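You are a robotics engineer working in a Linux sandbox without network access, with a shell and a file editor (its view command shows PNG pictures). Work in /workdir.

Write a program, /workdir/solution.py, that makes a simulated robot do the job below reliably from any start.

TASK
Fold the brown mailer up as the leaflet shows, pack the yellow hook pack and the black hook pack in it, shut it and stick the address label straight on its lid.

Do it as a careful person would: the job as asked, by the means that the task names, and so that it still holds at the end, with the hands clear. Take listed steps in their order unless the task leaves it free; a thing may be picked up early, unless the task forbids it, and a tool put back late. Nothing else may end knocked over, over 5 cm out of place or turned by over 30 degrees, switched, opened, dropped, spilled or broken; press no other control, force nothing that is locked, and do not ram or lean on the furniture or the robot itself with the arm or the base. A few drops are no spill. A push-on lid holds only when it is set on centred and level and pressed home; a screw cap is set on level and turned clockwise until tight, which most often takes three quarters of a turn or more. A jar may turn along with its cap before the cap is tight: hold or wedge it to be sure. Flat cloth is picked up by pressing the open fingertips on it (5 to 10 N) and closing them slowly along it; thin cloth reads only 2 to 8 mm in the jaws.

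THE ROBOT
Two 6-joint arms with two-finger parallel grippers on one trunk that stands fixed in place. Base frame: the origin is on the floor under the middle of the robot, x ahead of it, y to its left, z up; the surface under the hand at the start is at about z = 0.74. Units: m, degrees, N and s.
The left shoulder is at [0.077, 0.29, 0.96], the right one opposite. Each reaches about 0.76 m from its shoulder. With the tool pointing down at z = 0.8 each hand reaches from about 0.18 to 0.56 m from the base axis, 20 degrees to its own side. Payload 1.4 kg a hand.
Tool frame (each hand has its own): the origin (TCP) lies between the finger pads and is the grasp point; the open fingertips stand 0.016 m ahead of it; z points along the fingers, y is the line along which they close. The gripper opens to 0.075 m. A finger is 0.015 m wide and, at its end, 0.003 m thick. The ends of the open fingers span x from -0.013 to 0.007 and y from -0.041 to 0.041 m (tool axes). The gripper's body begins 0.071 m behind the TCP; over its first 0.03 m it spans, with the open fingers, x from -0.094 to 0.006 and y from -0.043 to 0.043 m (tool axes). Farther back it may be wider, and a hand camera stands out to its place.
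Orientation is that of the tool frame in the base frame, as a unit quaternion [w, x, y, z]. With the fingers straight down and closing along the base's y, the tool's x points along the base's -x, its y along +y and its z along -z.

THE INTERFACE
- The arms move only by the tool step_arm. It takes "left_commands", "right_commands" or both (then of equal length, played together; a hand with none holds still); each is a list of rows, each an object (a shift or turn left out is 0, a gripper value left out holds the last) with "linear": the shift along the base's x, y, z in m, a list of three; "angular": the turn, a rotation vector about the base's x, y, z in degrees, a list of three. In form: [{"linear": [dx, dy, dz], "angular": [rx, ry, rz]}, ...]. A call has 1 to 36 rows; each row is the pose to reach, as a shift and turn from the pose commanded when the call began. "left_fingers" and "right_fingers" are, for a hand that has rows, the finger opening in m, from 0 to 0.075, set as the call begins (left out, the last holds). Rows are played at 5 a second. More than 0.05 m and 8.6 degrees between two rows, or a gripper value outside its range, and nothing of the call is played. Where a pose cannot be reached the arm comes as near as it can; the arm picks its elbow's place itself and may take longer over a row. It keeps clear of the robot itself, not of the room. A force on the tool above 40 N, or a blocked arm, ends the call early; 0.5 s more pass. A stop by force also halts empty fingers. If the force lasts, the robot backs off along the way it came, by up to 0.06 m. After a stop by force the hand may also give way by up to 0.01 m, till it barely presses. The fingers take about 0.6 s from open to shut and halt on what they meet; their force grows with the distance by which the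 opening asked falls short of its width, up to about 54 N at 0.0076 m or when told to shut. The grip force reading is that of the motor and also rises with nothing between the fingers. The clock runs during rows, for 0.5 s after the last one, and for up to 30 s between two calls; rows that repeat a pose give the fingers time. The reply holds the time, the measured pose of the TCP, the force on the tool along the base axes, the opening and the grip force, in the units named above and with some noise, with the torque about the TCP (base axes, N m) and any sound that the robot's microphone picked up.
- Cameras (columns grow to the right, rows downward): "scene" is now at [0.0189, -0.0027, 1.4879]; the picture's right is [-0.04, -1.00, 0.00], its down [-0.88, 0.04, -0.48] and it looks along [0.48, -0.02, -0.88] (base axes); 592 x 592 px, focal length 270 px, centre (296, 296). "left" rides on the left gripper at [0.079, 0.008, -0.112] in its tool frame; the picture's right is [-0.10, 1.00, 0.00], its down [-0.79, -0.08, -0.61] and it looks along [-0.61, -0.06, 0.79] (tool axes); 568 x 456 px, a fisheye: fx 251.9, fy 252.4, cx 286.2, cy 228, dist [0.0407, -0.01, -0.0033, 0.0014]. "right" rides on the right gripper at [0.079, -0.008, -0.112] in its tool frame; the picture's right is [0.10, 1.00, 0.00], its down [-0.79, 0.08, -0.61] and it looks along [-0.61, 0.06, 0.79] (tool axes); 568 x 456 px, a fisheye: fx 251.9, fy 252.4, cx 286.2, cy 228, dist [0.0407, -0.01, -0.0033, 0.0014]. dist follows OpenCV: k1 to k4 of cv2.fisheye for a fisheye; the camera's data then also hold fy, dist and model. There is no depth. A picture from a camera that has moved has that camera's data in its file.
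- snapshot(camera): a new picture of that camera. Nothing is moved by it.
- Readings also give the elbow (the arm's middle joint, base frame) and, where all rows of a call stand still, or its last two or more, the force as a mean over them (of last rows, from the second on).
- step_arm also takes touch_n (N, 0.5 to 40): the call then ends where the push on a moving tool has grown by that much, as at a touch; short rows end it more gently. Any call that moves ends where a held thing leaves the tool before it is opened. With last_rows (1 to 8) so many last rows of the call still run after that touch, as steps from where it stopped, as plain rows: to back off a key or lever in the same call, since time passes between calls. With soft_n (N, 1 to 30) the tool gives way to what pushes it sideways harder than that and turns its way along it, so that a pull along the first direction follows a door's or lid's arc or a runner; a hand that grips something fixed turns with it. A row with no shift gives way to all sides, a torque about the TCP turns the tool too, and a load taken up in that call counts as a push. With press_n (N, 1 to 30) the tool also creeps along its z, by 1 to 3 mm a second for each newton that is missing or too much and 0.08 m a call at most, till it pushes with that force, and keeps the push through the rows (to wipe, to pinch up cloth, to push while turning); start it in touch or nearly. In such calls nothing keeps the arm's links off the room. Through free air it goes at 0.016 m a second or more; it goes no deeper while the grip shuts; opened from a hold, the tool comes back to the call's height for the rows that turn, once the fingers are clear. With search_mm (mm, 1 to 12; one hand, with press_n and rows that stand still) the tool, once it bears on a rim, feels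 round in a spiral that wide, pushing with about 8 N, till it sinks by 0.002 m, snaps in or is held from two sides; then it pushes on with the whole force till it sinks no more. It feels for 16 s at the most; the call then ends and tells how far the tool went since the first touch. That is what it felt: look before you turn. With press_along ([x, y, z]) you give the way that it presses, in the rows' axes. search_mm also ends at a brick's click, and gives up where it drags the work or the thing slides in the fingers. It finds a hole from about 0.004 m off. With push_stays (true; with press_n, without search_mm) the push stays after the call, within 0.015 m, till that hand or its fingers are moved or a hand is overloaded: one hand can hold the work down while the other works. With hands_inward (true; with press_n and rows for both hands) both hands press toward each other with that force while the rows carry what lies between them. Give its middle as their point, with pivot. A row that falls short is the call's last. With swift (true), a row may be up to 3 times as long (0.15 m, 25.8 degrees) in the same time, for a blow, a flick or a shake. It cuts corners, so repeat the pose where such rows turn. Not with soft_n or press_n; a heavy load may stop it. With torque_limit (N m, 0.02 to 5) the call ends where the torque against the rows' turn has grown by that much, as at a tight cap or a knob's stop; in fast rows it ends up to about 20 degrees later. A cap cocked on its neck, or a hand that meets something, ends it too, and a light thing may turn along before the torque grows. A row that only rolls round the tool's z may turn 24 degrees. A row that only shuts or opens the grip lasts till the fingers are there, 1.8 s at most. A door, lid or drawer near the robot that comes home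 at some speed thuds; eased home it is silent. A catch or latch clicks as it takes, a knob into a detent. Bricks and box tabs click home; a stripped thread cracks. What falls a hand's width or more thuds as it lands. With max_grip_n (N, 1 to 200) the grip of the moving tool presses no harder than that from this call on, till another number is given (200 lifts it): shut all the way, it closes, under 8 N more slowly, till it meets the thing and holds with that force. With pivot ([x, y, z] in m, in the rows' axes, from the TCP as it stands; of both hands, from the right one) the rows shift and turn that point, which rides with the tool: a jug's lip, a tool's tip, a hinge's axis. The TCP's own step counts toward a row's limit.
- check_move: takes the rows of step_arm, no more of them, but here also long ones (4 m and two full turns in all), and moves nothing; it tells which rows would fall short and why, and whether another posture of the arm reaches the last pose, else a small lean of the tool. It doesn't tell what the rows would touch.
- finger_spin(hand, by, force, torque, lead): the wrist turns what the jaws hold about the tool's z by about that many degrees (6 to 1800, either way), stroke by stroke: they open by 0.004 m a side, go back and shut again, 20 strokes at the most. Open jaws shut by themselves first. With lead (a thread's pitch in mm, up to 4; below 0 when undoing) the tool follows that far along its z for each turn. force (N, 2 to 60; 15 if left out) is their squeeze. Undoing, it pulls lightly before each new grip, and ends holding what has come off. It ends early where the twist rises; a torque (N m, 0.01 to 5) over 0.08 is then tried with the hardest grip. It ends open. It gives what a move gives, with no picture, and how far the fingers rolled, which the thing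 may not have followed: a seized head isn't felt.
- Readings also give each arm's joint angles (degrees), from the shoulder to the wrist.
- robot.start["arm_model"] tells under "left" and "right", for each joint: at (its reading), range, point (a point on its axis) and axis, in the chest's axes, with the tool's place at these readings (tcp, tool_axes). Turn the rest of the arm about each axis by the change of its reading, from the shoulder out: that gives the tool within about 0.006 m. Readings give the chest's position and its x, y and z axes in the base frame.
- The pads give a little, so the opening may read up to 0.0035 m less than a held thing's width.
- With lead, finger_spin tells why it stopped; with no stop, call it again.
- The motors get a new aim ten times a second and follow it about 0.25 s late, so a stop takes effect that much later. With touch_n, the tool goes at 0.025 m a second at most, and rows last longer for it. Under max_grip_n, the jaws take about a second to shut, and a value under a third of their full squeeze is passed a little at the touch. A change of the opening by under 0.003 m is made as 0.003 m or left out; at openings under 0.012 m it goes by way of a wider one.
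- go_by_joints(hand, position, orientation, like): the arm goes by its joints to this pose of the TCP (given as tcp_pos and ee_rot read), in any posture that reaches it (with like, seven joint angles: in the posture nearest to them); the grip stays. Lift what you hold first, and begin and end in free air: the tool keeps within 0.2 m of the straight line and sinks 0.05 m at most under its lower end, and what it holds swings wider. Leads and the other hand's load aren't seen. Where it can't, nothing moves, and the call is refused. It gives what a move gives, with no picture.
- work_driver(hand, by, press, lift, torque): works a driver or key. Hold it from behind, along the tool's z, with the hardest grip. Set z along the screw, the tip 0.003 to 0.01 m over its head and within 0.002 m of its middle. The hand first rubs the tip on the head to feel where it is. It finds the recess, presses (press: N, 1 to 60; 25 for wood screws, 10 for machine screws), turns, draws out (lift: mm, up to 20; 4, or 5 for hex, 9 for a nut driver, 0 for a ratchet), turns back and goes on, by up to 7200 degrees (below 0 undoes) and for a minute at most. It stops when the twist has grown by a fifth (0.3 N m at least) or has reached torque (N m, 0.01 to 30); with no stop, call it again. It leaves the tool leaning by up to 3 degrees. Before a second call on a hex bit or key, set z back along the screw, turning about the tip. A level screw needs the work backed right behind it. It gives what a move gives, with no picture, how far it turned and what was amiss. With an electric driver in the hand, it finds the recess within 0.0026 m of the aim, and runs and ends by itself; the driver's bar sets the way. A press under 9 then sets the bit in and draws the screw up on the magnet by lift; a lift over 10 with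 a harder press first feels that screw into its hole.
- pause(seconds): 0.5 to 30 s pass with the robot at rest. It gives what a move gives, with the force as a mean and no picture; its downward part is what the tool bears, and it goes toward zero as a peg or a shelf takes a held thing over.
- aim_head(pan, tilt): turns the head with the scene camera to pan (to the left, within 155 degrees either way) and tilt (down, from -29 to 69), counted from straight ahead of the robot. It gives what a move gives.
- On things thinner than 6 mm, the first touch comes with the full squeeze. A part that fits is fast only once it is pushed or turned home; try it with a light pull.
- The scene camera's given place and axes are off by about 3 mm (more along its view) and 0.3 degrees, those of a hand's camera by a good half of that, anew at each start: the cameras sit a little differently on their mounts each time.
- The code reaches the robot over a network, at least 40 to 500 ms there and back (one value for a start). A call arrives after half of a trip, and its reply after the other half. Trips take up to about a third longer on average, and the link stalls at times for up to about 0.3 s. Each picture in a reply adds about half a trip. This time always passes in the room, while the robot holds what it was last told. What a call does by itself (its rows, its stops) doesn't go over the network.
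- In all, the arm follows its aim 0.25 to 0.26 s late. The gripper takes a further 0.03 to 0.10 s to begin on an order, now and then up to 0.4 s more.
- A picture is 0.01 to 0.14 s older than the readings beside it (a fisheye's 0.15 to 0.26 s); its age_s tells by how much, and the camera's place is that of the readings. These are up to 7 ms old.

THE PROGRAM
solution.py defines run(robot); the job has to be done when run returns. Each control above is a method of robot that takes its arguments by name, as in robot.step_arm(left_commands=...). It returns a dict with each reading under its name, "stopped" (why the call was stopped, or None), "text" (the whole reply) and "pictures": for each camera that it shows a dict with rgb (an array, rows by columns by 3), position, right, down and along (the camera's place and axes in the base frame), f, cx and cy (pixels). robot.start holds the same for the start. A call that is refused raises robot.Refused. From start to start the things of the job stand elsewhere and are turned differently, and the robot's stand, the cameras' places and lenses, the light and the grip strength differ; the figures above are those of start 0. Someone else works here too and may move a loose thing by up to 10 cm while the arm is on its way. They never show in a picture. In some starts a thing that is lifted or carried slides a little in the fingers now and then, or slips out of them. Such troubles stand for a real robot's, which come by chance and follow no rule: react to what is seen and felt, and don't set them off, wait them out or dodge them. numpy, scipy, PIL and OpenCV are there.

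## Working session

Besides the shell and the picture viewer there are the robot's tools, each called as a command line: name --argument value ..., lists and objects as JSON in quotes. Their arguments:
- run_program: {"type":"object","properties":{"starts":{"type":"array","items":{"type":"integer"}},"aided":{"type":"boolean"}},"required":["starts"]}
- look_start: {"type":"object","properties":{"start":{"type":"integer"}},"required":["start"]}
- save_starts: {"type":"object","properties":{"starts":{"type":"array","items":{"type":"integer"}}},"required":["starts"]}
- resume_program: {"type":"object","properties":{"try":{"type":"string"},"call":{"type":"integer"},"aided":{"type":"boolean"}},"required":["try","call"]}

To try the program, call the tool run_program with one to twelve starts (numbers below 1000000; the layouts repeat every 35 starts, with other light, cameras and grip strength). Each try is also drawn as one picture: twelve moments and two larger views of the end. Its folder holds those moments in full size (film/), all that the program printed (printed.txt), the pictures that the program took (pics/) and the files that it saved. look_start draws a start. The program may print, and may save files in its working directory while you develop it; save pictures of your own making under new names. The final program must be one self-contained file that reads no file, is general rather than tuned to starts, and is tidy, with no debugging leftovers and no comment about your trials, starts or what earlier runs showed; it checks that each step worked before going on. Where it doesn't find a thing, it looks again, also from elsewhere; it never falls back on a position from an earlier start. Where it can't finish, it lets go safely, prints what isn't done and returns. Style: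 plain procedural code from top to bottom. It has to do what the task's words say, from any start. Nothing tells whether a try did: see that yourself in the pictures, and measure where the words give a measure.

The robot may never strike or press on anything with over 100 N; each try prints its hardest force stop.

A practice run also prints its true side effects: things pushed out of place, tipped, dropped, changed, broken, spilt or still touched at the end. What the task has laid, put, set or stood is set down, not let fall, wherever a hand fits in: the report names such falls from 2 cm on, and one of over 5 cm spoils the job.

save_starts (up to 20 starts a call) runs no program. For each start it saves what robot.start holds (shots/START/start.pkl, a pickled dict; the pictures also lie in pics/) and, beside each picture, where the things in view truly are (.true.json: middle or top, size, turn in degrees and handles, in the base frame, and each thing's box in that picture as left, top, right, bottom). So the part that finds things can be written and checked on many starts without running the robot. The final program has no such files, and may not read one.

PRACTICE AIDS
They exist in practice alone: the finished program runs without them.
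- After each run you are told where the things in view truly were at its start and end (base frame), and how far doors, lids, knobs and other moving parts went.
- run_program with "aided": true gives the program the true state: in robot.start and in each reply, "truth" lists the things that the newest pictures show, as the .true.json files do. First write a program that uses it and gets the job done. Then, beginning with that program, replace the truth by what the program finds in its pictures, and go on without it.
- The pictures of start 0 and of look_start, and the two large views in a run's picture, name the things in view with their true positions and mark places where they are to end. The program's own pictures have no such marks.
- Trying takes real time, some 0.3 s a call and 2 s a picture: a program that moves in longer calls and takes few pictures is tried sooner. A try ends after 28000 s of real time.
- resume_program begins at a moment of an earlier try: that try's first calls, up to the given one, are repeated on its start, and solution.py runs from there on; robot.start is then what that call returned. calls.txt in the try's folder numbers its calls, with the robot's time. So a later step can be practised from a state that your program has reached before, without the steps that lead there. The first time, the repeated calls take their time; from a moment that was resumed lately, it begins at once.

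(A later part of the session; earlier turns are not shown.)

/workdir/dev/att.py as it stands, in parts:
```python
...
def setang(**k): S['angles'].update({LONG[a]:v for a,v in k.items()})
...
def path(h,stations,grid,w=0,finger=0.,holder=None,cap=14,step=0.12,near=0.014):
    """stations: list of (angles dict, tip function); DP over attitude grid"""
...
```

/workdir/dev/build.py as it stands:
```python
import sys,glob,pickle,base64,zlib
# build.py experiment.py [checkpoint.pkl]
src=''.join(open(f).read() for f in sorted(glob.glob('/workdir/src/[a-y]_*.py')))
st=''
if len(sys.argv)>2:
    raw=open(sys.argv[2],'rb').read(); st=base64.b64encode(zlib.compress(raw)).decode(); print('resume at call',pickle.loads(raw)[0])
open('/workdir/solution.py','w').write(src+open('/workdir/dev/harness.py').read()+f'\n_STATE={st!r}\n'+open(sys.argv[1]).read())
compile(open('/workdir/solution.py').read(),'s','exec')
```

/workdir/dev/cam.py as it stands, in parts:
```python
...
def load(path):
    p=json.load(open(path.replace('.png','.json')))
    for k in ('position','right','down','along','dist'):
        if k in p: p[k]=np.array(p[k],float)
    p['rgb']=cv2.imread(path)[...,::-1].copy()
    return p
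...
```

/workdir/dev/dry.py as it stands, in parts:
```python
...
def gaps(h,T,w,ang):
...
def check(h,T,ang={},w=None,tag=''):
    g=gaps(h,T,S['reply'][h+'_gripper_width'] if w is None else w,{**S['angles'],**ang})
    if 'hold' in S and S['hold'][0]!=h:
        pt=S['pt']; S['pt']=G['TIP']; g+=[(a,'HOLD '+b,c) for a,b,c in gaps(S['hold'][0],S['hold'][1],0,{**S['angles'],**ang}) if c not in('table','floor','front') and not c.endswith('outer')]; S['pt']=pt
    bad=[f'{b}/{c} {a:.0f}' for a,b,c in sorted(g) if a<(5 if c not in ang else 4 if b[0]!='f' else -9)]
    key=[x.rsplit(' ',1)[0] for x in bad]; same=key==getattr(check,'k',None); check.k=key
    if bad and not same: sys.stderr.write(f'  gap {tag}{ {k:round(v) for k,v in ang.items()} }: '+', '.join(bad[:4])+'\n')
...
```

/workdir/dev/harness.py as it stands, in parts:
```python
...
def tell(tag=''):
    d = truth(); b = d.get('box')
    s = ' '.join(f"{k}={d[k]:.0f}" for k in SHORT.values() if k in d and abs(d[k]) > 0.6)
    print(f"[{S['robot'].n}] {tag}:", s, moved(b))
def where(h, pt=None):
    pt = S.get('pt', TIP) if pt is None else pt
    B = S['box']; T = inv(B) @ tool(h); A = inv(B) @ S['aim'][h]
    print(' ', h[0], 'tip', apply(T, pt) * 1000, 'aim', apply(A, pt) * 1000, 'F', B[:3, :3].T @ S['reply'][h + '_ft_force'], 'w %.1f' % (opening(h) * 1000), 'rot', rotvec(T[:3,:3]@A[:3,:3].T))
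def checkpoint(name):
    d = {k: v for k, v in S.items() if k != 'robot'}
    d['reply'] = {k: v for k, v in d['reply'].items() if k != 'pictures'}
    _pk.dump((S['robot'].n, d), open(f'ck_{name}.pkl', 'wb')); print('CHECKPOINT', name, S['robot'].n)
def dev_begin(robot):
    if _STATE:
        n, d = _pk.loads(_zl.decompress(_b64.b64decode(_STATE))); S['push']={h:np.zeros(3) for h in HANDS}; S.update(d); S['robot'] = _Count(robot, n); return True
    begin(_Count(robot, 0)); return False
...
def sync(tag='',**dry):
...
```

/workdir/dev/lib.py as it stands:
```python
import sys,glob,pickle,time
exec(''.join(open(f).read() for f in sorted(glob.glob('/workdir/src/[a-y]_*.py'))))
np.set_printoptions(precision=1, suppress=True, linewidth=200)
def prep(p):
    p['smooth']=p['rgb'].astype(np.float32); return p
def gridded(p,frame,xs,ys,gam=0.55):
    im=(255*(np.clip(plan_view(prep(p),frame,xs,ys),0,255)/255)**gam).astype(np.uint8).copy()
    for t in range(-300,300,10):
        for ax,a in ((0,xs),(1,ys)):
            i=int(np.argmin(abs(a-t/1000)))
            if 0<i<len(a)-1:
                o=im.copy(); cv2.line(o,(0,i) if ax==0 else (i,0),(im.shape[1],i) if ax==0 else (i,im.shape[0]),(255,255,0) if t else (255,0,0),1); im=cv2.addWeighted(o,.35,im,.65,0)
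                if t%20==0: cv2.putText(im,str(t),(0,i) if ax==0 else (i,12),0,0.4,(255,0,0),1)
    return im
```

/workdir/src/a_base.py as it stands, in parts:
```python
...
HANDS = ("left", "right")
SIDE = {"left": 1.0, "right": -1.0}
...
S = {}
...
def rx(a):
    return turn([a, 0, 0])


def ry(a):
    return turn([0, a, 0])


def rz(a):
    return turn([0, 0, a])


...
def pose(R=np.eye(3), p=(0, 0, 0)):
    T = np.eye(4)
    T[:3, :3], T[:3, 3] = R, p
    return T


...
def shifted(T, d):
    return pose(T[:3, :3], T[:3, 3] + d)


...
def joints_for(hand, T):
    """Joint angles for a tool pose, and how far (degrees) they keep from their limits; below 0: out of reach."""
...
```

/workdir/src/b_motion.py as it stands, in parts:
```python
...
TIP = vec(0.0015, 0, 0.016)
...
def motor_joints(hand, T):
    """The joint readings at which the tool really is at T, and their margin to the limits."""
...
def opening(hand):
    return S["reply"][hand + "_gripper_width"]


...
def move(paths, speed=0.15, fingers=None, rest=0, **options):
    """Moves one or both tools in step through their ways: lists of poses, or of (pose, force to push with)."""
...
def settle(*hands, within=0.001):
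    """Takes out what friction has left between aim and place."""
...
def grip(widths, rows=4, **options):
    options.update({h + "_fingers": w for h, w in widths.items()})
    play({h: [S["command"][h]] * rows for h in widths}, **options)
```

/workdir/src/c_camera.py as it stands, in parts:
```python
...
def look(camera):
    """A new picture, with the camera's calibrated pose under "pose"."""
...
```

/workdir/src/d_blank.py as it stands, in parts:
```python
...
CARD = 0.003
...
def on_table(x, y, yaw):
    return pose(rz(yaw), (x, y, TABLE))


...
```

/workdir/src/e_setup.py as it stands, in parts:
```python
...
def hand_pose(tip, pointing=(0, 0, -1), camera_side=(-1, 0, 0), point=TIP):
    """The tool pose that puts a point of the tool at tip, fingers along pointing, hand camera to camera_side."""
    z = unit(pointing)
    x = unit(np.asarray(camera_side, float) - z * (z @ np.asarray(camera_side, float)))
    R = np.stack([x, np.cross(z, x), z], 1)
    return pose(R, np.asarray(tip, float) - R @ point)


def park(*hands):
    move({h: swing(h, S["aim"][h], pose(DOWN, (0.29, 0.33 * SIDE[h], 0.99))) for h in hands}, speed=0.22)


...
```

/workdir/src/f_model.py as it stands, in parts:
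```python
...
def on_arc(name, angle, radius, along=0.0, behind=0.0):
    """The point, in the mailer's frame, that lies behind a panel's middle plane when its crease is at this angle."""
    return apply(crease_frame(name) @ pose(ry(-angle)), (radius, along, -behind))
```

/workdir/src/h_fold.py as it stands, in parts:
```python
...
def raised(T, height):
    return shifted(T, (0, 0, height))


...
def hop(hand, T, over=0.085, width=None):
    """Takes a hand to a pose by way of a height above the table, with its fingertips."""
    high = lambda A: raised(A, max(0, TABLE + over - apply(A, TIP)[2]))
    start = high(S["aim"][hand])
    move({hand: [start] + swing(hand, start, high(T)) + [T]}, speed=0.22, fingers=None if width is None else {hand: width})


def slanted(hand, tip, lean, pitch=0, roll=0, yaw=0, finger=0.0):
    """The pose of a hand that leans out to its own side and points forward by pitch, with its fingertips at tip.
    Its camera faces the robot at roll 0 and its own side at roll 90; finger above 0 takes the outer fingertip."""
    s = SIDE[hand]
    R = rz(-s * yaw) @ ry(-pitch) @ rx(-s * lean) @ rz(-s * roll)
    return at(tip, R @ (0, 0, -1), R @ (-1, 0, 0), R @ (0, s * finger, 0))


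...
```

View /workdir/runs/052_start0/film.png

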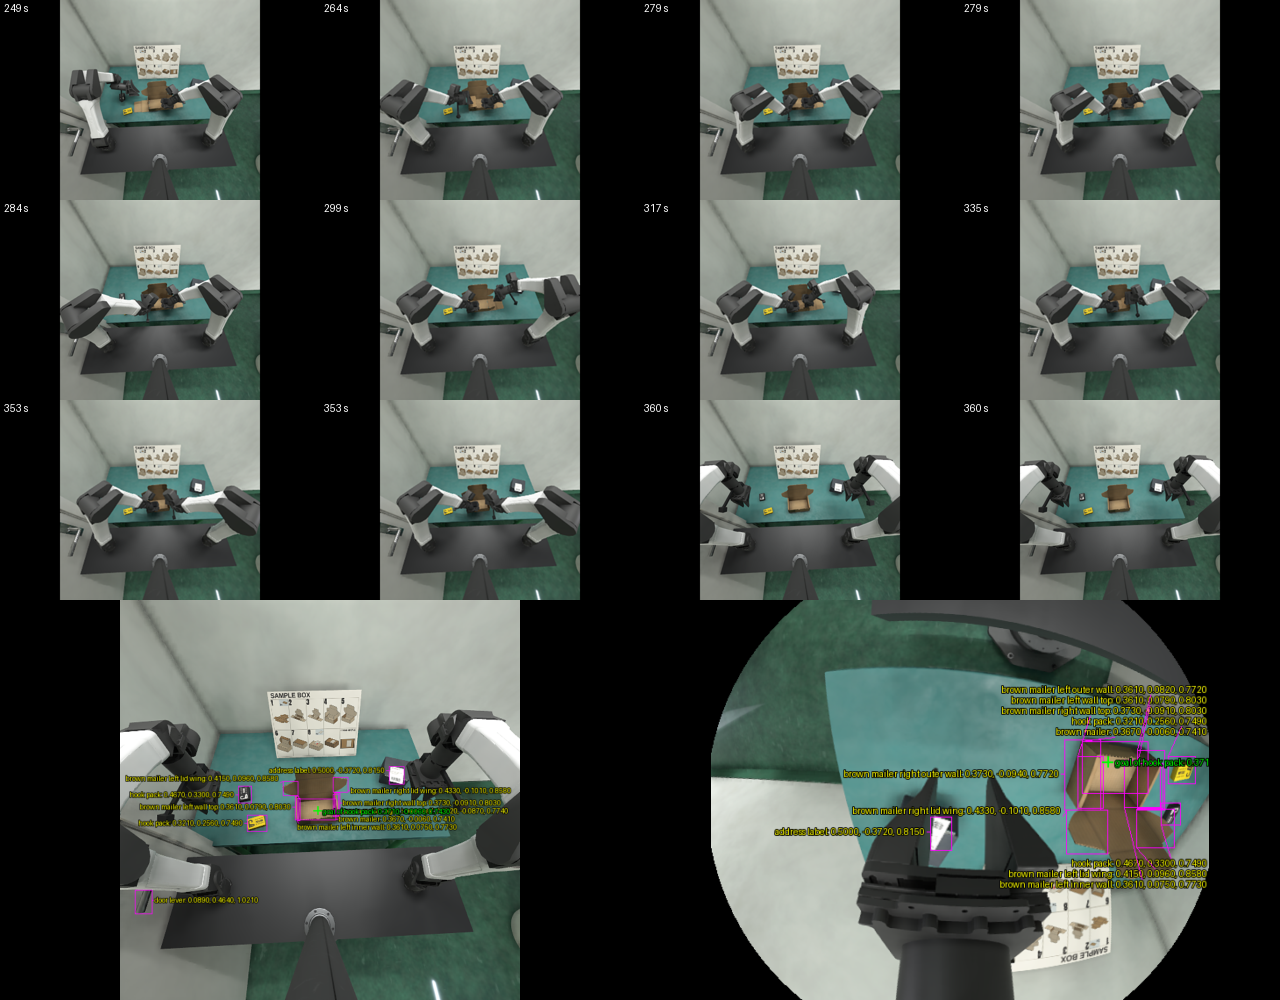

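```bash
cd /workdir; cat dev/col.py; ls runs/052_start0 runs/052_start0/film; tail -14 runs/052_start0/calls.txt | cut -c1-200
```

```text
exec(open('/workdir/dev/lib.py').read())
import re
from scipy.spatial import cKDTree
def hull_pts(P,step=0.003):
    from scipy.spatial import ConvexHull
    P=np.array(P,float)/1000; H=ConvexHull(P); out=[]
    for s in H.simplices:
        a,b,c=P[s]; n=int(max(np.linalg.norm(b-a),np.linalg.norm(c-a),np.linalg.norm(c-b))/step)+1
        for i in range(n+1):
            for j in range(n+1-i): out.append(a+(b-a)*i/n+(c-a)*j/n)
    out=np.array(out); _,k=np.unique(np.round(out/step*1.5),axis=0,return_index=True); return out[k]
FING=hull_pts([(7,0,16),(-4,0,16),(7,3,16),(-4,3,16),(7,8,-10),(-45,0,-17),(-45,5,-17),(-90,0,-40),(-90,5,-40),(7,25,-52),(7,0,-71),(7,25,-71),(-90,0,-71),(-90,10,-71)])
BODY=hull_pts([(x,y,z) for x in(-94,6) for y in(-43,43) for z in(-71,-101)])
MOT=hull_pts([(-44+30*np.cos(a),30*np.sin(a),z) for a in np.arange(0,6.28,.5) for z in(-101,-190)])
def parts(h,w):
    CAM=hull_pts([(79+x,8*SIDE[h]+y,-112+z) for x in(-17,17) for y in(-17,17) for z in(-17,17)])
    return {'f+':FING+[0,w/2,0],'f-':FING*[1,-1,1]-[0,w/2,0],'body':BODY,'mot':MOT,'cam':CAM}
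if __name__=='__main__':
  d=pickle.load(open('runs/014_start0/col.pkl','rb'))
  res=[];free=[]
  for L,Lr,wl,wr,Ts,txt in d:
    m=re.search(r'\(row (\d+): the arm would meet the other',txt)
    pl={k:cKDTree(apply(Lr,v)) for k,v in parts('left',wl).items()}; pr=parts('right',wr)
    def dist(T):
        return min((t.query(apply(T,v))[0].min()*1000,a,b) for a,t in pl.items() for b,v in pr.items())
    if m:
        i=int(m.group(1))-3
        if i<1: continue
        res.append((round(dist(Ts[i-1])[0]),round(dist(Ts[i])[0]),*dist(Ts[i])[1:],wl,wr))
    elif 'every' in txt: free.append(round(dist(Ts[-1])[0]))
  for r in sorted(res,key=lambda r:(r[2],r[3],r[0])): print(*r,end=' | ')
  print(sorted(free))
runs/052_start0:
calls.txt
ck_e.pkl
film
film.png
pics
printed.txt
solution.py

runs/052_start0/film:
00_249s.png
01_264s.png
02_279s.png
03_279s.png
04_284s.png
05_299s.png
06_317s.png
07_335s.png
08_353s.png
09_353s.png
10_360s.png
11_360s.png
161 338.6 s step_arm
162 340.7 s step_arm
163 342.1 s step_arm
164 343.8 s step_arm
165 345.4 s step_arm
166 346.9 s step_arm
167 348.8 s step_arm
168 350.3 s step_arm
169 352.0 s step_arm
170 353.4 s step_arm
171 354.7 s step_arm
172 356.0 s step_arm
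173 360.0 s step_arm
174 360.2 s snapshot
```

```bash
cd /workdir; cat > dev/x14.py <<'E'
def run(robot):
    dev_begin(robot); robot=S['robot']
    hand='right'; s=SIDE[hand]
    T=slanted(hand,(0,s*0.082,0.0655),8,0,90)
    hop(hand,raised(T,0.02),width=0.05,over=0.11)
    move({hand:T},speed=0.06); where(hand); tell('at'); look(hand)
    for f in (3,6,9,12,16,20,25):
        move({hand:[(T,(0,0,-f))]},rest=2); where(hand); tell(f)
        if 'click' in S['reply']['text']: break
    move({hand:[T,raised(T,0.05)]}); sync('rel',rt=90,ri=90)
    park(hand); look('scene'); sync('parked')
    checkpoint('f')
E
python3 dev/build.py dev/x14.py runs/052_start0/ck_e.pkl; python3 dev/dry.py
```

```text
resume at call 174
dry ok
```

resume_program --try "052_start0" --call 174 --aided true

```text
start 0: the program ran to its end; ended at 383 s after 13 calls; force stops 0; side effects: none; picture: runs/053_start0/film.png
truly, at the start (base frame, m): brown mailer middle [0.391, 0.018, 0.741], turned -100.0 degrees; hook pack middle [0.32, 0.259, 0.749], turned -74.0 degrees; brown mailer inside top [0.395, 0.017, 0.743], turned -100.0 degrees; hook pack middle [0.467, 0.33, 0.749], turned 12.0 degrees; address label middle [0.5, -0.372, 0.815], turned -109.0 degrees; brown mailer right front ear middle [0.287, -0.075, 0.741], turned to -0.0 degrees (shut 90.0, open 0.0); brown mailer right outer wall middle [0.37, -0.099, 0.741], turned to -0.0 degrees (shut 90.0, open 0.0); brown mailer right wall top middle [0.364, -0.133, 0.741], turned to 0.0 degrees (shut 90.0, open 0.0); brown mailer right inner wall middle [0.358, -0.165, 0.741], turned to 0.0 degrees (shut 90.0, open 0.0); brown mailer front wall middle [0.306, 0.033, 0.741], turned to 0.0 degrees (shut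 90.0, open 0.0); brown mailer right back ear middle [0.456, -0.106, 0.741], turned to 0.0 degrees (shut 90.0, open 0.0); brown mailer left front ear middle [0.327, 0.141, 0.741], turned to -0.0 degrees (shut 90.0, open 0.0); brown mailer back wall middle [0.477, 0.002, 0.741], turned to -0.0 degrees (shut 90.0, open 0.0); brown mailer left outer wall middle [0.413, 0.135, 0.741], turned to -0.0 degrees (shut 90.0, open 0.0); brown mailer left wall top middle [0.419, 0.168, 0.741], turned to 0.0 degrees (shut 90.0, open 0.0); brown mailer left inner wall middle [0.425, 0.201, 0.741], turned to 0.0 degrees (shut 90.0, open 0.0)
truly, at the end (base frame, m): brown mailer middle [0.367, -0.006, 0.741], turned -86.0 degrees; hook pack middle [0.321, 0.256, 0.749], turned -74.0 degrees; brown mailer inside top [0.371, -0.006, 0.743], turned -86.0 degrees; hook pack middle [0.467, 0.33, 0.749], turned 12.0 degrees; address label middle [0.5, -0.372, 0.815], turned -109.0 degrees; door lever middle [0.089, 0.464, 1.021], turned to -0.0 degrees (shut 0.0, open 40.0); brown mailer left lid wing middle [0.412, 0.096, 0.858], turned to 11.6 degrees (shut 90.0, open 0.0); brown mailer right lid wing middle [0.431, -0.101, 0.858], turned to 0.1 degrees (shut 90.0, open 0.0); brown mailer left wall top middle [0.361, 0.079, 0.803], turned to 89.3 degrees (shut 90.0, open 0.0); brown mailer right wall top middle [0.373, -0.091, 0.802], turned to 93.0 degrees (shut 90.0, open 0.0); brown mailer right front ear middle [0.341, -0.093, 0.771], turned to 89.5 degrees (shut 90.0, open 0.0); brown mailer left front ear middle [0.329, 0.077, 0.771], turned to 89.5 degrees (shut 90.0, open 0.0); brown mailer left outer wall middle [0.361, 0.082, 0.772], turned to 89.5 degrees (shut 90.0, open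 0.0); brown mailer right outer wall middle [0.373, -0.094, 0.772], turned to 89.6 degrees (shut 90.0, open 0.0); brown mailer left inner wall middle [0.361, 0.075, 0.773], turned to 90.0 degrees (shut 90.0, open 0.0); brown mailer right inner wall middle [0.372, -0.087, 0.772], turned to 86.3 degrees (shut 90.0, open 0.0)
truly, parts that move: brown mailer right front ear turns from 90 (shut) to 0 (open) degrees: -0 at the start, -0 to 162.4 on the way, 89.5 at the end; brown mailer right outer wall turns from 90 (shut) to 0 (open) degrees: -0 at the start, -0.4 to 90.4 on the way, 89.6 at the end; brown mailer right wall top turns from 90 (shut) to 0 (open) degrees: 0 at the start, 0 to 98.2 on the way, 93 at the end; brown mailer right inner wall turns from 90 (shut) to 0 (open) degrees: 0 at the start, 0 to 103.3 on the way, 86.3 at the end; brown mailer front wall turns from 90 (shut) to 0 (open) degrees: 0 at the start, 0 to 89.4 on the way, 89.4 at the end; brown mailer right back ear turns from 90 (shut) to 0 (open) degrees: 0 at the start, -1.1 to 161 on the way, 89.5 at the end; brown mailer left front ear turns from 90 (shut) to 0 (open) degrees: -0 at the start, -0 to 89.5 on the way, 89.5 at the end; brown mailer back wall turns from 90 (shut) to 0 (open) degrees: -0 at the start, -0 to 89.4 on the way, 89.4 at the end
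  ! 176 heard: click, click
  r tip [ -4.3 -80.1  67.4] aim [ -0.  -82.   65.5] F [0.6 1.3 3.2] w 49.9 rot [-0.4  0.4  0.4]
[176] at: F=89 B=88 T=1 rfe=90 rbe=90 lt=89 ro=90 rt=82 ri=97 
  r tip [ -3.6 -80.4  68.1] aim [ -0.  -82.   65.5] F [-2.3 -1.3  5.7] w 49.9 rot [-0.4  0.3  0.4]
[178] 3: F=89 B=89 T=1 rfe=90 rbe=90 lt=89 ro=90 rt=82 ri=97 
  r tip [ -2.9 -80.4  68.7] aim [ -0.  -82.   65.5] F [-1.4 -0.4  9.1] w 49.9 rot [-0.4  0.3  0.4]
[179] 6: F=89 B=89 T=1 rfe=90 rbe=90 lt=89 ro=90 rt=82 ri=97 
  r tip [ -2.6 -79.8  69.2] aim [ -0.  -82.   65.5] F [ 0.1  0.6 13.9] w 49.9 rot [-0.4  0.2  0.5]
[180] 9: F=89 B=89 T=1 rfe=90 rbe=90 lt=89 ro=90 rt=84 ri=95 
  r tip [ -2.5 -79.6  69.3] aim [ -0.  -82.   65.5] F [ 0.2 -0.3 14.5] w 49.9 rot [-0.5  0.1  0.5]
[181] 12: F=89 B=89 T=1 rfe=90 rbe=90 lt=89 ro=90 rt=89 ri=91 | box [0.367, -0.006, 0.742] 4.0 t0
  ! 182 the right forearm leant on something, up to 5 N
  r tip [ -1.3 -78.9  69.6] aim [ -0.  -82.   65.5] F [ 0.6  1.2 18.4] w 49.9 rot [-0.1 -0.2  0.4]
[182] 16: F=89 B=89 T=1 rfe=90 rbe=90 lt=89 ro=90 rt=93 ri=88 | box [0.367, -0.006, 0.741] 4.0 t0
  ! 183 the right forearm leant on something, up to 8 N
  r tip [ -1.7 -79.3  69.7] aim [ -0.  -82.   65.5] F [-0.5 -0.4 23.6] w 49.9 rot [-0.2 -0.2  0.4]
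[183] 20: F=89 B=89 T=1 rfe=90 rbe=90 lt=89 ro=90 rt=94 ri=86 
  ! 184 the right forearm leant on something, up to 7 N
  r tip [ -3.4 -80.2  66.6] aim [ -0.  -82.   65.5] F [ 1.2  0.7 28.1] w 49.9 rot [-0.5  0.2  0.5]
[184] 25: F=89 B=89 T=1 rfe=90 rbe=90 lt=89 ro=90 rt=94 ri=86 | box [0.367, -0.006, 0.742] 4.0 t0
  ! 185 the right forearm leant on something, up to 4 N
[185] rel: F=89 B=89 T=1 rfe=90 rbe=90 lt=89 ro=90 rt=93 ri=86 | box [0.367, -0.006, 0.741] 4.0 t0
[187] parked: lfe=90 rfe=90 lo=90 lt=89 li=90 ro=90 rt=93 ri=86 lw=12 
CHECKPOINT f 187
```

```bash
cd /workdir; python3 - <<'E'
import json,glob
for t in json.load(open(glob.glob('shots/0/pics/*scene.true.json')[0])) if isinstance(json.load(open(glob.glob('shots/0/pics/*scene.true.json')[0])),list) else json.load(open(glob.glob('shots/0/pics/*scene.true.json')[0]))['things']:
    if 'pack' in t['name'] or 'label' in t['name']: print(t)
E
cat dev/tab.py; python3 dev/tab.py
```

```text
{'name': 'hook pack', 'centre': [0.32, 0.259, 0.749], 'size': [0.072, 0.048, 0.018], 'yaw': -74.0, 'tilt': 0, 'foot_top_z': [0.74, 0.758], 'box': [186, 318, 215, 342]}
{'name': 'hook pack', 'centre': [0.467, 0.33, 0.749], 'size': [0.072, 0.048, 0.018], 'yaw': 12.0, 'tilt': 0, 'foot_top_z': [0.74, 0.758], 'box': [175, 277, 194, 300]}
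{'name': 'address label', 'centre': [0.5, -0.372, 0.815], 'size': [0.06, 0.085, 0.0], 'yaw': -109.0, 'tilt': 0, 'foot_top_z': [0.814, 0.816], 'box': [398, 247, 420, 272]}
import json,pickle
import numpy as np
for s in range(35):
    th={}
    packs=[]
    for c in ['scene','right','left']:
        d=json.load(open(f'shots/{s}/pics/000_{c}.true.json'))
        for t in d['things']:
            if t['name']=='hook pack':
                k=(tuple(t['centre']),t['yaw'],tuple(t['size']))
                if k not in packs: packs.append(k)
            else: th[t['name']]=t
    m=th.get('brown mailer');l=th.get('address label')
    others=[k for k in th if not k.startswith('brown mailer') and k!='address label']
    print(s,m['centre'][:3],m['size'],m['yaw'],'| L',l and (l['centre'],l['yaw'],l['size']),'| P',[(p[0][:2],p[1]) for p in packs],set(p[2] for p in packs),others, [k for k in th if 'lid' in k or 'flap' in k])
0 [0.391, 0.018, 0.741] [0.176, 0.113, 0.003] -100.0 | L ([0.5, -0.372, 0.815], -109.0, [0.06, 0.085, 0.0]) | P [((0.32, 0.259), -74.0), ((0.467, 0.33), 12.0)] {(0.072, 0.048, 0.018)} [] []
1 [0.445, 0.027, 0.741] [0.176, 0.113, 0.003] -107.0 | L ([0.652, -0.274, 0.815], -115.0, [0.06, 0.085, 0.0]) | P [((0.612, 0.18), -153.0), ((0.561, 0.351), -29.0)] {(0.072, 0.048, 0.018)} [] []
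2 [0.365, 0.083, 0.741] [0.176, 0.113, 0.003] -81.0 | L ([0.52, -0.214, 0.815], -106.0, [0.06, 0.085, 0.0]) | P [((0.601, 0.335), 17.0), ((0.483, 0.345), -138.0)] {(0.072, 0.048, 0.018)} [] []
3 [0.372, 0.139, 0.741] [0.176, 0.113, 0.003] -87.0 | L ([0.433, -0.264, 0.815], -69.0, [0.06, 0.085, 0.0]) | P [((0.673, 0.357), -72.0), ((0.563, 0.449), 26.0)] {(0.072, 0.048, 0.018)} [] []
4 [0.382, 0.228, 0.741] [0.176, 0.113, 0.003] -59.0 | L ([0.713, 0.163, 0.815], -23.0, [0.06, 0.085, 0.0]) | P [((0.224, 0.516), -63.0), ((0.327, 0.571), 138.0)] {(0.072, 0.048, 0.018)} [] []
5 [0.356, 0.132, 0.741] [0.176, 0.113, 0.003] -109.0 | L ([0.47, -0.232, 0.815], -75.0, [0.06, 0.085, 0.0]) | P [((0.597, 0.316), -113.0), ((0.588, 0.46), 126.0)] {(0.072, 0.048, 0.018)} [] []
6 [0.371, 0.12, 0.741] [0.176, 0.113, 0.003] -87.0 | L ([0.449, -0.262, 0.815], -112.0, [0.06, 0.085, 0.0]) | P [((0.458, 0.401), 123.0), ((0.565, 0.474), -147.0)] {(0.072, 0.048, 0.018)} [] []
7 [0.339, 0.011, 0.741] [0.176, 0.113, 0.003] -110.0 | L ([0.555, -0.267, 0.815], -111.0, [0.06, 0.085, 0.0]) | P [((0.362, 0.328), -90.0), ((0.536, 0.249), -139.0)] {(0.072, 0.048, 0.018)} [] []
8 [0.413, 0.07, 0.741] [0.176, 0.113, 0.003] -105.0 | L ([0.528, -0.227, 0.815], -123.0, [0.06, 0.085, 0.0]) | P [((0.641, 0.34), 74.0), ((0.439, 0.402), -108.0)] {(0.072, 0.048, 0.018)} [] ['brown mailer left lid wing']
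9 [0.455, -0.007, 0.741] [0.176, 0.113, 0.003] -69.0 | L ([0.483, -0.344, 0.815], -80.0, [0.06, 0.085, 0.0]) | P [((0.431, 0.382), -49.0), ((0.652, 0.26), -69.0)] {(0.072, 0.048, 0.018)} [] []
10 [0.387, -0.006, 0.741] [0.176, 0.113, 0.003] -98.0 | L ([0.479, -0.384, 0.815], -68.0, [0.06, 0.085, 0.0]) | P [((0.483, 0.263), -147.0), ((0.627, 0.205), 174.0)] {(0.072, 0.048, 0.018)} [] []
11 [0.4, 0.099, 0.741] [0.176, 0.113, 0.003] -111.0 | L ([0.568, -0.244, 0.815], -72.0, [0.06, 0.085, 0.0]) | P [((0.636, 0.42), -126.0), ((0.602, 0.313), 17.0)] {(0.072, 0.048, 0.018)} ['door lever'] []
12 [0.339, 0.091, 0.741] [0.176, 0.113, 0.003] -107.0 | L ([0.459, -0.292, 0.815], -115.0, [0.06, 0.085, 0.0]) | P [((0.424, 0.48), -37.0), ((0.628, 0.285), 89.0)] {(0.072, 0.048, 0.018)} [] []
13 [0.393, 0.082, 0.741] [0.176, 0.113, 0.003] -71.0 | L ([0.488, -0.229, 0.815], -96.0, [0.06, 0.085, 0.0]) | P [((0.425, 0.384), 31.0), ((0.548, 0.405), 73.0)] {(0.072, 0.048, 0.018)} ['door lever', 'label feeder'] ['brown mailer left lid wing', 'brown mailer lid']
14 [0.334, 0.061, 0.741] [0.176, 0.113, 0.003] -82.0 | L ([0.42, -0.266, 0.815], -68.0, [0.06, 0.085, 0.0]) | P [((0.456, 0.395), -156.0), ((0.573, 0.374), 42.0)] {(0.072, 0.048, 0.018)} [] []
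15 [0.276, 0.243, 0.741] [0.176, 0.113, 0.003] -47.0 | L ([0.644, 0.094, 0.815], -24.0, [0.06, 0.085, 0.0]) | P [((0.327, 0.56), -3.0), ((0.146, 0.635), -13.0)] {(0.072, 0.048, 0.018)} [] ['brown mailer left lid wing', 'brown mailer lid']
16 [0.349, 0.091, 0.741] [0.176, 0.113, 0.003] -104.0 | L ([0.53, -0.203, 0.815], -120.0, [0.06, 0.085, 0.0]) | P [((0.459, 0.537), -46.0), ((0.418, 0.435), -163.0)] {(0.072, 0.048, 0.018)} [] []
17 [0.419, 0.225, 0.741] [0.176, 0.113, 0.003] -116.0 | L ([0.451, -0.24, 0.815], -80.0, [0.06, 0.085, 0.0]) | P [((0.633, 0.481), -162.0), ((0.624, 0.381), -148.0)] {(0.072, 0.048, 0.018)} [] ['brown mailer right lid wing']
18 [0.351, -0.008, 0.741] [0.176, 0.113, 0.003] -89.0 | L ([0.568, -0.334, 0.815], -93.0, [0.06, 0.085, 0.0]) | P [((0.413, 0.27), -13.0), ((0.496, 0.403), 151.0)] {(0.072, 0.048, 0.018)} [] ['brown mailer left lid wing']
19 [0.53, 0.067, 0.741] [0.176, 0.113, 0.003] 42.0 | L ([0.5, -0.232, 0.815], -91.0, [0.06, 0.085, 0.0]) | P [((0.52, 0.397), -172.0), ((0.66, 0.462), 56.0)] {(0.072, 0.048, 0.018)} ['door lever'] ['brown mailer tuck flap', 'brown mailer lid', 'brown mailer left lid wing', 'brown mailer right lid wing']
20 [0.418, 0.057, 0.741] [0.176, 0.113, 0.003] -72.0 | L ([0.532, -0.386, 0.815], -98.0, [0.06, 0.085, 0.0]) | P [((0.698, 0.345), 32.0), ((0.557, 0.371), -17.0)] {(0.072, 0.048, 0.018)} [] ['brown mailer left lid wing']
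21 [0.356, -0.037, 0.741] [0.176, 0.113, 0.003] -67.0 | L ([0.483, -0.331, 0.815], -60.0, [0.06, 0.085, 0.0]) | P [((0.572, 0.334), -75.0), ((0.373, 0.225), 40.0)] {(0.072, 0.048, 0.018)} [] ['brown mailer left lid wing']
22 [0.334, 0.077, 0.741] [0.176, 0.113, 0.003] -96.0 | L ([0.493, -0.192, 0.815], -65.0, [0.06, 0.085, 0.0]) | P [((0.489, 0.459), 159.0), ((0.664, 0.387), -30.0)] {(0.072, 0.048, 0.018)} [] []
23 [0.352, 0.132, 0.741] [0.176, 0.113, 0.003] -105.0 | L ([0.526, -0.177, 0.815], -56.0, [0.06, 0.085, 0.0]) | P [((0.538, 0.402), -176.0), ((0.531, 0.29), -11.0)] {(0.072, 0.048, 0.018)} [] []
24 [0.443, 0.115, 0.741] [0.176, 0.113, 0.003] -96.0 | L ([0.526, -0.129, 0.815], -125.0, [0.06, 0.085, 0.0]) | P [((0.363, 0.473), 132.0), ((0.577, 0.348), -6.0)] {(0.072, 0.048, 0.018)} [] []
25 [0.361, -0.016, 0.741] [0.176, 0.113, 0.003] -125.0 | L ([0.462, -0.335, 0.815], -85.0, [0.06, 0.085, 0.0]) | P [((0.488, 0.393), -124.0), ((0.572, 0.28), -7.0)] {(0.072, 0.048, 0.018)} [] ['brown mailer right lid wing', 'brown mailer lid']
26 [0.315, 0.178, 0.741] [0.176, 0.113, 0.003] -107.0 | L ([0.538, -0.2, 0.815], -118.0, [0.06, 0.085, 0.0]) | P [((0.556, 0.42), 167.0), ((0.528, 0.318), -173.0)] {(0.072, 0.048, 0.018)} [] ['brown mailer right lid wing']
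27 [0.408, 0.392, 0.741] [0.176, 0.113, 0.003] -106.0 | L ([0.719, 0.129, 0.815], -11.0, [0.06, 0.085, 0.0]) | P [((0.184, 0.468), 26.0), ((0.119, 0.631), -55.0)] {(0.072, 0.048, 0.018)} [] []
28 [0.325, 0.025, 0.741] [0.176, 0.113, 0.003] -84.0 | L ([0.423, -0.358, 0.815], -94.0, [0.06, 0.085, 0.0]) | P [((0.329, 0.347), 163.0), ((0.5, 0.25), 18.0)] {(0.072, 0.048, 0.018)} [] ['brown mailer left lid wing']
29 [0.306, 0.116, 0.741] [0.176, 0.113, 0.003] -110.0 | L ([0.484, -0.265, 0.815], -88.0, [0.06, 0.085, 0.0]) | P [((0.556, 0.311), 33.0), ((0.516, 0.41), -118.0)] {(0.072, 0.048, 0.018)} [] ['brown mailer right lid wing']
30 [0.448, 0.0, 0.741] [0.176, 0.113, 0.003] -82.0 | L ([0.657, -0.324, 0.815], -108.0, [0.06, 0.085, 0.0]) | P [((0.547, 0.375), 49.0), ((0.572, 0.248), 103.0)] {(0.072, 0.048, 0.018)} [] []
31 [0.286, 0.006, 0.741] [0.176, 0.113, 0.003] -82.0 | L ([0.501, -0.338, 0.815], -86.0, [0.06, 0.085, 0.0]) | P [((0.355, 0.332), 17.0), ((0.572, 0.168), 81.0)] {(0.072, 0.048, 0.018)} [] ['brown mailer left lid wing']
32 [0.297, 0.084, 0.741] [0.176, 0.113, 0.003] -82.0 | L ([0.448, -0.272, 0.815], -123.0, [0.06, 0.085, 0.0]) | P [((0.408, 0.446), -120.0), ((0.569, 0.3), -19.0)] {(0.072, 0.048, 0.018)} [] []
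33 [0.314, 0.05, 0.741] [0.176, 0.113, 0.003] -96.0 | L ([0.334, -0.346, 0.815], -56.0, [0.06, 0.085, 0.0]) | P [((0.34, 0.413), -6.0), ((0.549, 0.283), -3.0)] {(0.072, 0.048, 0.018)} [] ['brown mailer right lid wing']
34 [0.422, 0.076, 0.741] [0.176, 0.113, 0.003] -115.0 | L ([0.527, -0.223, 0.815], -129.0, [0.06, 0.085, 0.0]) | P [((0.342, 0.418), -77.0), ((0.638, 0.291), 46.0)] {(0.072, 0.048, 0.018)} [] []
```

```bash
cd /workdir; cat > src/j_packs.py <<'E'


# ---------------------------------------------------------------- packing

PACK_GRASP = hand_pose((0.003, 0, 0.0065), ry(-35) @ (0, 0, -1), ry(-35) @ (-1, 0, 0))


def carry_pack(hand, pack, v):
    """Takes a pack by its long sides and sets it down in the mailer. Tells whether it arrived in the jaws."""
    take = max((pack @ pose(rz(a)) @ PACK_GRASP for a in (0, 180)), key=lambda T: motor_joints(hand, T)[1])
    put = S["box"] @ pose(p=(0.006, v, CARD)) @ PACK_GRASP
    hop(hand, raised(take, 0.04), width=0.075, over=0.12)
    move({hand: take}, speed=0.08)
    grip({hand: 0}, 7, max_grip_n=10); where(hand, TIP)
    hop(hand, raised(put, 0.075), over=0.12)
    settle(hand); check(hand, put, w=0.054)
    move({hand: [put, (put, (0, 0, -1.5))]}, speed=0.08, rest=1); where(hand, TIP)
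    held = opening(hand) > 0.04
    move({hand: put}, fingers={hand: 0.055}, rest=3, max_grip_n=200)
    move({hand: raised(put, 0.09)}, speed=0.12)
    return held
E
cat > dev/x15.py <<'E'
def run(robot):
    dev_begin(robot); robot=S['robot']
    off=S['_off']
    for p,v in ((on_table(0.321,0.256,-74),-0.03),(on_table(0.467,0.33,12),0.03)):
        print(carry_pack('left',shifted(p,off),v)); tell(); print([ (t['centre'],t['yaw']) for t in robot.last or [] if 'pack' in t['name']] if not globals().get('DRY') else '')
    look('left'); park('left'); look('scene'); sync('parked')
    checkpoint('g')
E
python3 dev/build.py dev/x15.py runs/053_start0/ck_f.pkl; python3 dev/dry.py
```

```text
resume at call 187
dry okrun:890>carry_pack:812>hop:561 move({hand: [start] + swing(hand, start, -> door 413
run:890>carry_pack:813 move({hand: take}, speed=0.08) -> door 412
run:890>carry_pack:814>grip:278 play({h: [S["command"][h]] * rows for h  -> door 412
run:890>carry_pack:815>hop:561 move({hand: [start] + swing(hand, start, -> door 414
  gap {}: f-/right top -1, f-/right inner -1, f-/right front ear 2, f+/floor 3
  gap {}: f+/left top -1, f+/left inner -1, f+/left front ear 2, f+/floor 3
```

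```bash
cd /workdir; python3 - <<'E'
s=open('src/j_packs.py').read()
s=s.replace('put = S["box"] @ pose(p=(0.006, v, CARD)) @ PACK_GRASP','put = S["box"] @ pose(rx(9 * np.sign(v)), (0.006, v, CARD + 0.0035)) @ PACK_GRASP')
open('src/j_packs.py','w').write(s)
E
sed -i 's/-0.03),/-0.032),/; s/,0.03)):/,0.032)):/' dev/x15.py; python3 dev/build.py dev/x15.py runs/053_start0/ck_f.pkl; python3 dev/dry.py 2>&1 | grep -v door
```

```text
resume at call 187
  gap {}: f+/floor 2, f+/lid 4, f-/lid 4
  gap {}: f-/floor 2, f-/lid 4, f+/lid 4
dry ok
```

resume_program --try "053_start0" --call 187 --aided true

```text
start 0: the program ran to its end; ended at 428 s after 21 calls; force stops 1, the hardest at 40 N; side effects: none; picture: runs/054_start0/film.png
truly, at the start (base frame, m): brown mailer middle [0.391, 0.018, 0.741], turned -100.0 degrees; hook pack middle [0.32, 0.259, 0.749], turned -74.0 degrees; brown mailer inside top [0.395, 0.017, 0.743], turned -100.0 degrees; hook pack middle [0.467, 0.33, 0.749], turned 12.0 degrees; address label middle [0.5, -0.372, 0.815], turned -109.0 degrees; brown mailer right front ear middle [0.287, -0.075, 0.741], turned to -0.0 degrees (shut 90.0, open 0.0); brown mailer right outer wall middle [0.37, -0.099, 0.741], turned to -0.0 degrees (shut 90.0, open 0.0); brown mailer right wall top middle [0.364, -0.133, 0.741], turned to 0.0 degrees (shut 90.0, open 0.0); brown mailer right inner wall middle [0.358, -0.165, 0.741], turned to 0.0 degrees (shut 90.0, open 0.0); brown mailer front wall middle [0.306, 0.033, 0.741], turned to 0.0 degrees (shut 90.0, open 0.0); brown mailer right back ear middle [0.456, -0.106, 0.741], turned to 0.0 degrees (shut 90.0, open 0.0); brown mailer left front ear middle [0.327,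 0.141, 0.741], turned to -0.0 degrees (shut 90.0, open 0.0); brown mailer back wall middle [0.477, 0.002, 0.741], turned to -0.0 degrees (shut 90.0, open 0.0); brown mailer left outer wall middle [0.413, 0.135, 0.741], turned to -0.0 degrees (shut 90.0, open 0.0); brown mailer left wall top middle [0.419, 0.168, 0.741], turned to 0.0 degrees (shut 90.0, open 0.0); brown mailer left inner wall middle [0.425, 0.201, 0.741], turned to 0.0 degrees (shut 90.0, open 0.0)
truly, at the end (base frame, m): brown mailer middle [0.378, -0.001, 0.741], turned -98.0 degrees; hook pack middle [0.379, -0.037, 0.752], turned -7.0 degrees; brown mailer inside top [0.382, -0.001, 0.743], turned -98.0 degrees; hook pack middle [0.368, 0.027, 0.752], turned 3.0 degrees; address label middle [0.5, -0.372, 0.815], turned -109.0 degrees; door lever middle [0.089, 0.464, 1.021], turned to -0.0 degrees (shut 0.0, open 40.0); brown mailer right lid wing middle [0.423, -0.107, 0.858], turned to 0.1 degrees (shut 90.0, open 0.0); brown mailer left lid wing middle [0.444, 0.09, 0.858], turned to 11.6 degrees (shut 90.0, open 0.0); brown mailer right wall top middle [0.367, -0.085, 0.802], turned to 93.0 degrees (shut 90.0, open 0.0); brown mailer left wall top middle [0.389, 0.084, 0.803], turned to 89.3 degrees (shut 90.0, open 0.0); brown mailer right outer wall middle [0.366, -0.088, 0.772], turned to 89.6 degrees (shut 90.0, open 0.0); label feeder middle [0.538, -0.385, 0.777], turned -109.0 degrees; brown mailer right inner wall middle [0.367, -0.081, 0.772], turned to 86.3 degrees (shut 90.0, open 0.0); brown mailer left outer wall middle [0.39, 0.087, 0.772], turned to 89.5 degrees (shut 90.0, open 0.0); brown mailer left inner wall middle [0.389, 0.08, 0.773], turned to 90.0 degrees (shut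 90.0, open 0.0); brown mailer tuck flap middle [0.437, -0.009, 0.939], turned to 0.4 degrees (shut 90.0, open 0.0)
truly, parts that move: brown mailer right front ear turns from 90 (shut) to 0 (open) degrees: -0 at the start, -0 to -0 on the way, -0 at the end; brown mailer right outer wall turns from 90 (shut) to 0 (open) degrees: -0 at the start, -0 to 90.4 on the way, 89.6 at the end; brown mailer right wall top turns from 90 (shut) to 0 (open) degrees: 0 at the start, 0 to 94.1 on the way, 93 at the end; brown mailer right inner wall turns from 90 (shut) to 0 (open) degrees: 0 at the start, 0 to 99.9 on the way, 86.3 at the end; brown mailer front wall turns from 90 (shut) to 0 (open) degrees: 0 at the start, 0 to 89.4 on the way, 89.3 at the end; brown mailer right back ear turns from 90 (shut) to 0 (open) degrees: 0 at the start, 0 to 0 on the way, 0 at the end; brown mailer left front ear turns from 90 (shut) to 0 (open) degrees: -0 at the start, -0 to -0 on the way, -0 at the end; brown mailer back wall turns from 90 (shut) to 0 (open) degrees: -0 at the start, -0 to 89.5 on the way, 89.5 at the end
  ! 189 stopped in row 3 (left hand): the force on the tool passed its limit at 40 N (the readings are from after the stop); the commanded pose is now the measured one
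  l tip [-39.  261.8   3.1] aim [-37.9 261.9   2.9] F [ 1.7 -0.5 -0.8] w 47.0 rot [-0.2  0.3 -0.1]
  l tip [  6.9 -31.3  13.1] aim [  9.  -31.   12.9] F [-1.7  1.6  3.5] w 47.0 rot [-0.4 -0.1 -0.3]
True
[196] : F=89 B=89 T=1 lt=89 li=90 ro=90 rt=93 ri=86 lw=12 | box [0.367, -0.005, 0.741] 4.0 t0
[([0.374, -0.039, 0.752], 3.0), ([0.467, 0.33, 0.749], 12.0)]
  l tip [123.1 326.    4.5] aim [126.2 328.6   6.5] F [ 0.2 -0.5  1.9] w 47.0 rot [-0.2  0.  -0.4]
  l tip [ 8.8 33.3 16.2] aim [ 9.  31.  12.9] F [0.1 0.5 5.1] w 47.0 rot [ 0.3 -0.5 -0. ]
True
[205] : F=89 B=90 lo=90 lt=89 li=90 ro=90 rt=93 ri=86 lw=12 | box [0.378, -0.001, 0.741] -8.0 t0
[([0.379, -0.037, 0.752], -7.0), ([0.368, 0.027, 0.752], 3.0)]
[208] parked: lo=90 lt=89 li=90 ro=90 rt=93 ri=86 lw=12 
CHECKPOINT g 208
```

```bash
cd /workdir; cat > /tmp/a.py <<'E'
import sys; sys.path.insert(0,'/workdir/dev'); from att import *
setang(F=89,B=89,lfe=90,rfe=90,lbe=90,rbe=90,lo=90,ro=90,lt=90,rt=90,li=90,ri=90,lw=100,rw=100)
for bx,by,yaw in ((0.378,0,-8),(0.39,0,0),(0.42,0,0),(0.36,0,0)):
  S['box']=on_table(bx,by,yaw); print(bx,yaw)
  for h in HANDS:
    s=SIDE[h]
    for lean in (20,35,50):
      o=[]
      for phi,T in ((0,0),(-10,40),(-20,80),(-25,125),(-10,125),(0,140),(40,65),(55,110)):
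        setang(Lid=phi,T=T); P=slanted(h,on_arc('flap',T,0.02,s*0.02),lean,phi+T-1,90)
        g=gaps(h,P,0.003,skip=('flap',))[0]
        o.append('%3.0f/%2.0f%s'%(joints_for(h,P)[1],g[0],g[2][:2]+g[2][-2:]))
      print(' ',h,lean,*o)
E
python3 /tmp/a.py
```

```text
0.378 -8
  left 20   8/29liid  56/29liid  47/29liid -19/19liid -42/ 6frnt -57/-21tale -50/-23plte -69/-106tale
  left 35  23/28liid  52/28liid  41/23leng -21/ 1leng -42/ 0frnt -57/-13tale -54/-9plte -71/-98tale
  left 50  35/24liid  50/24liid  39/13leng -20/-1leng -39/-1leng -55/-1lear -54/20plte -72/-76tale
  right 20  19/29liid  59/29liid  50/29liid -19/19liid -42/ 4frnt -58/-22tale -45/-27plte -66/-106tale
  right 35  38/28liid  63/28liid  39/23ring -22/ 1ring -43/ 0frnt -58/-13tale -46/-28plte -68/-98tale
  right 50  47/24liid  53/24liid  33/13ring -23/-1ring -41/-1ring -55/-1rier -49/-15plte -68/-76tale
0.39 0
  left 20  11/29liid  59/29liid  50/29liid -17/19liid -40/ 6frnt -56/-21tale -45/-17plte -65/-106tale
  left 35  29/28liid  58/28liid  42/23leng -20/ 1leng -40/ 0frnt -55/-13tale -48/-10plte -68/-98tale
  left 50  43/24liid  56/24liid  38/13leng -19/-1leng -38/-1leng -53/-1lear -50/12plte -68/-76tale
  right 20  11/29liid  59/29liid  50/29liid -17/19liid -40/ 4frnt -56/-22tale -45/-17plte -65/-106tale
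  right 35  29/28liid  58/28liid  42/23ring -20/ 1ring -40/ 0frnt -55/-13tale -48/-10plte -68/-98tale
  right 50  43/24liid  56/24liid  38/13ring -19/-1ring -38/-1ring -53/-1rier -50/11plte -68/-76tale
0.42 0
  left 20 -14/29liid  57/29liid  50/29liid -13/19liid -35/ 6frnt -50/-21tale -40/12plte -59/-106tale
  left 35  22/28liid  57/28liid  46/23leng -15/ 1leng -35/ 0frnt -50/-13tale -43/20plte -63/-98tale
  left 50  40/24liid  54/24liid  44/13leng -14/-1leng -32/-1leng -47/-1lear -44/24liid -64/-76tale
  right 20 -14/29liid  57/29liid  50/29liid -13/19liid -35/ 4frnt -50/-22tale -40/12plte -59/-106tale
  right 35  22/28liid  57/28liid  46/23ring -15/ 1ring -35/ 0frnt -50/-13tale -43/20plte -63/-98tale
  right 50  40/24liid  54/24liid  44/13ring -14/-1ring -32/-1ring -47/-1rier -44/24liid -64/-76tale
0.36 0
  left 20  18/29liid  60/29liid  45/29liid -22/19liid -45/ 6frnt -61/-21tale -50/-40plte -70/-106tale
  left 35  34/28liid  61/28liid  36/23leng -25/ 1leng -46/ 0frnt -60/-13tale -53/-35plte -72/-98tale
  left 50  44/24liid  53/24liid  32/13leng -25/-1leng -44/-1leng -58/-1lear -57/-17plte -73/-76tale
  right 20  18/29liid  60/29liid  45/29liid -22/19liid -45/ 4frnt -61/-22tale -50/-40plte -70/-106tale
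  right 35  34/28liid  61/28liid  36/23ring -25/ 1ring -46/ 0frnt -60/-13tale -53/-34plte -72/-98tale
  right 50  44/24liid  53/24liid  32/13ring -25/-1ring -44/-1ring -58/-1rier -57/-17plte -73/-76tale
```

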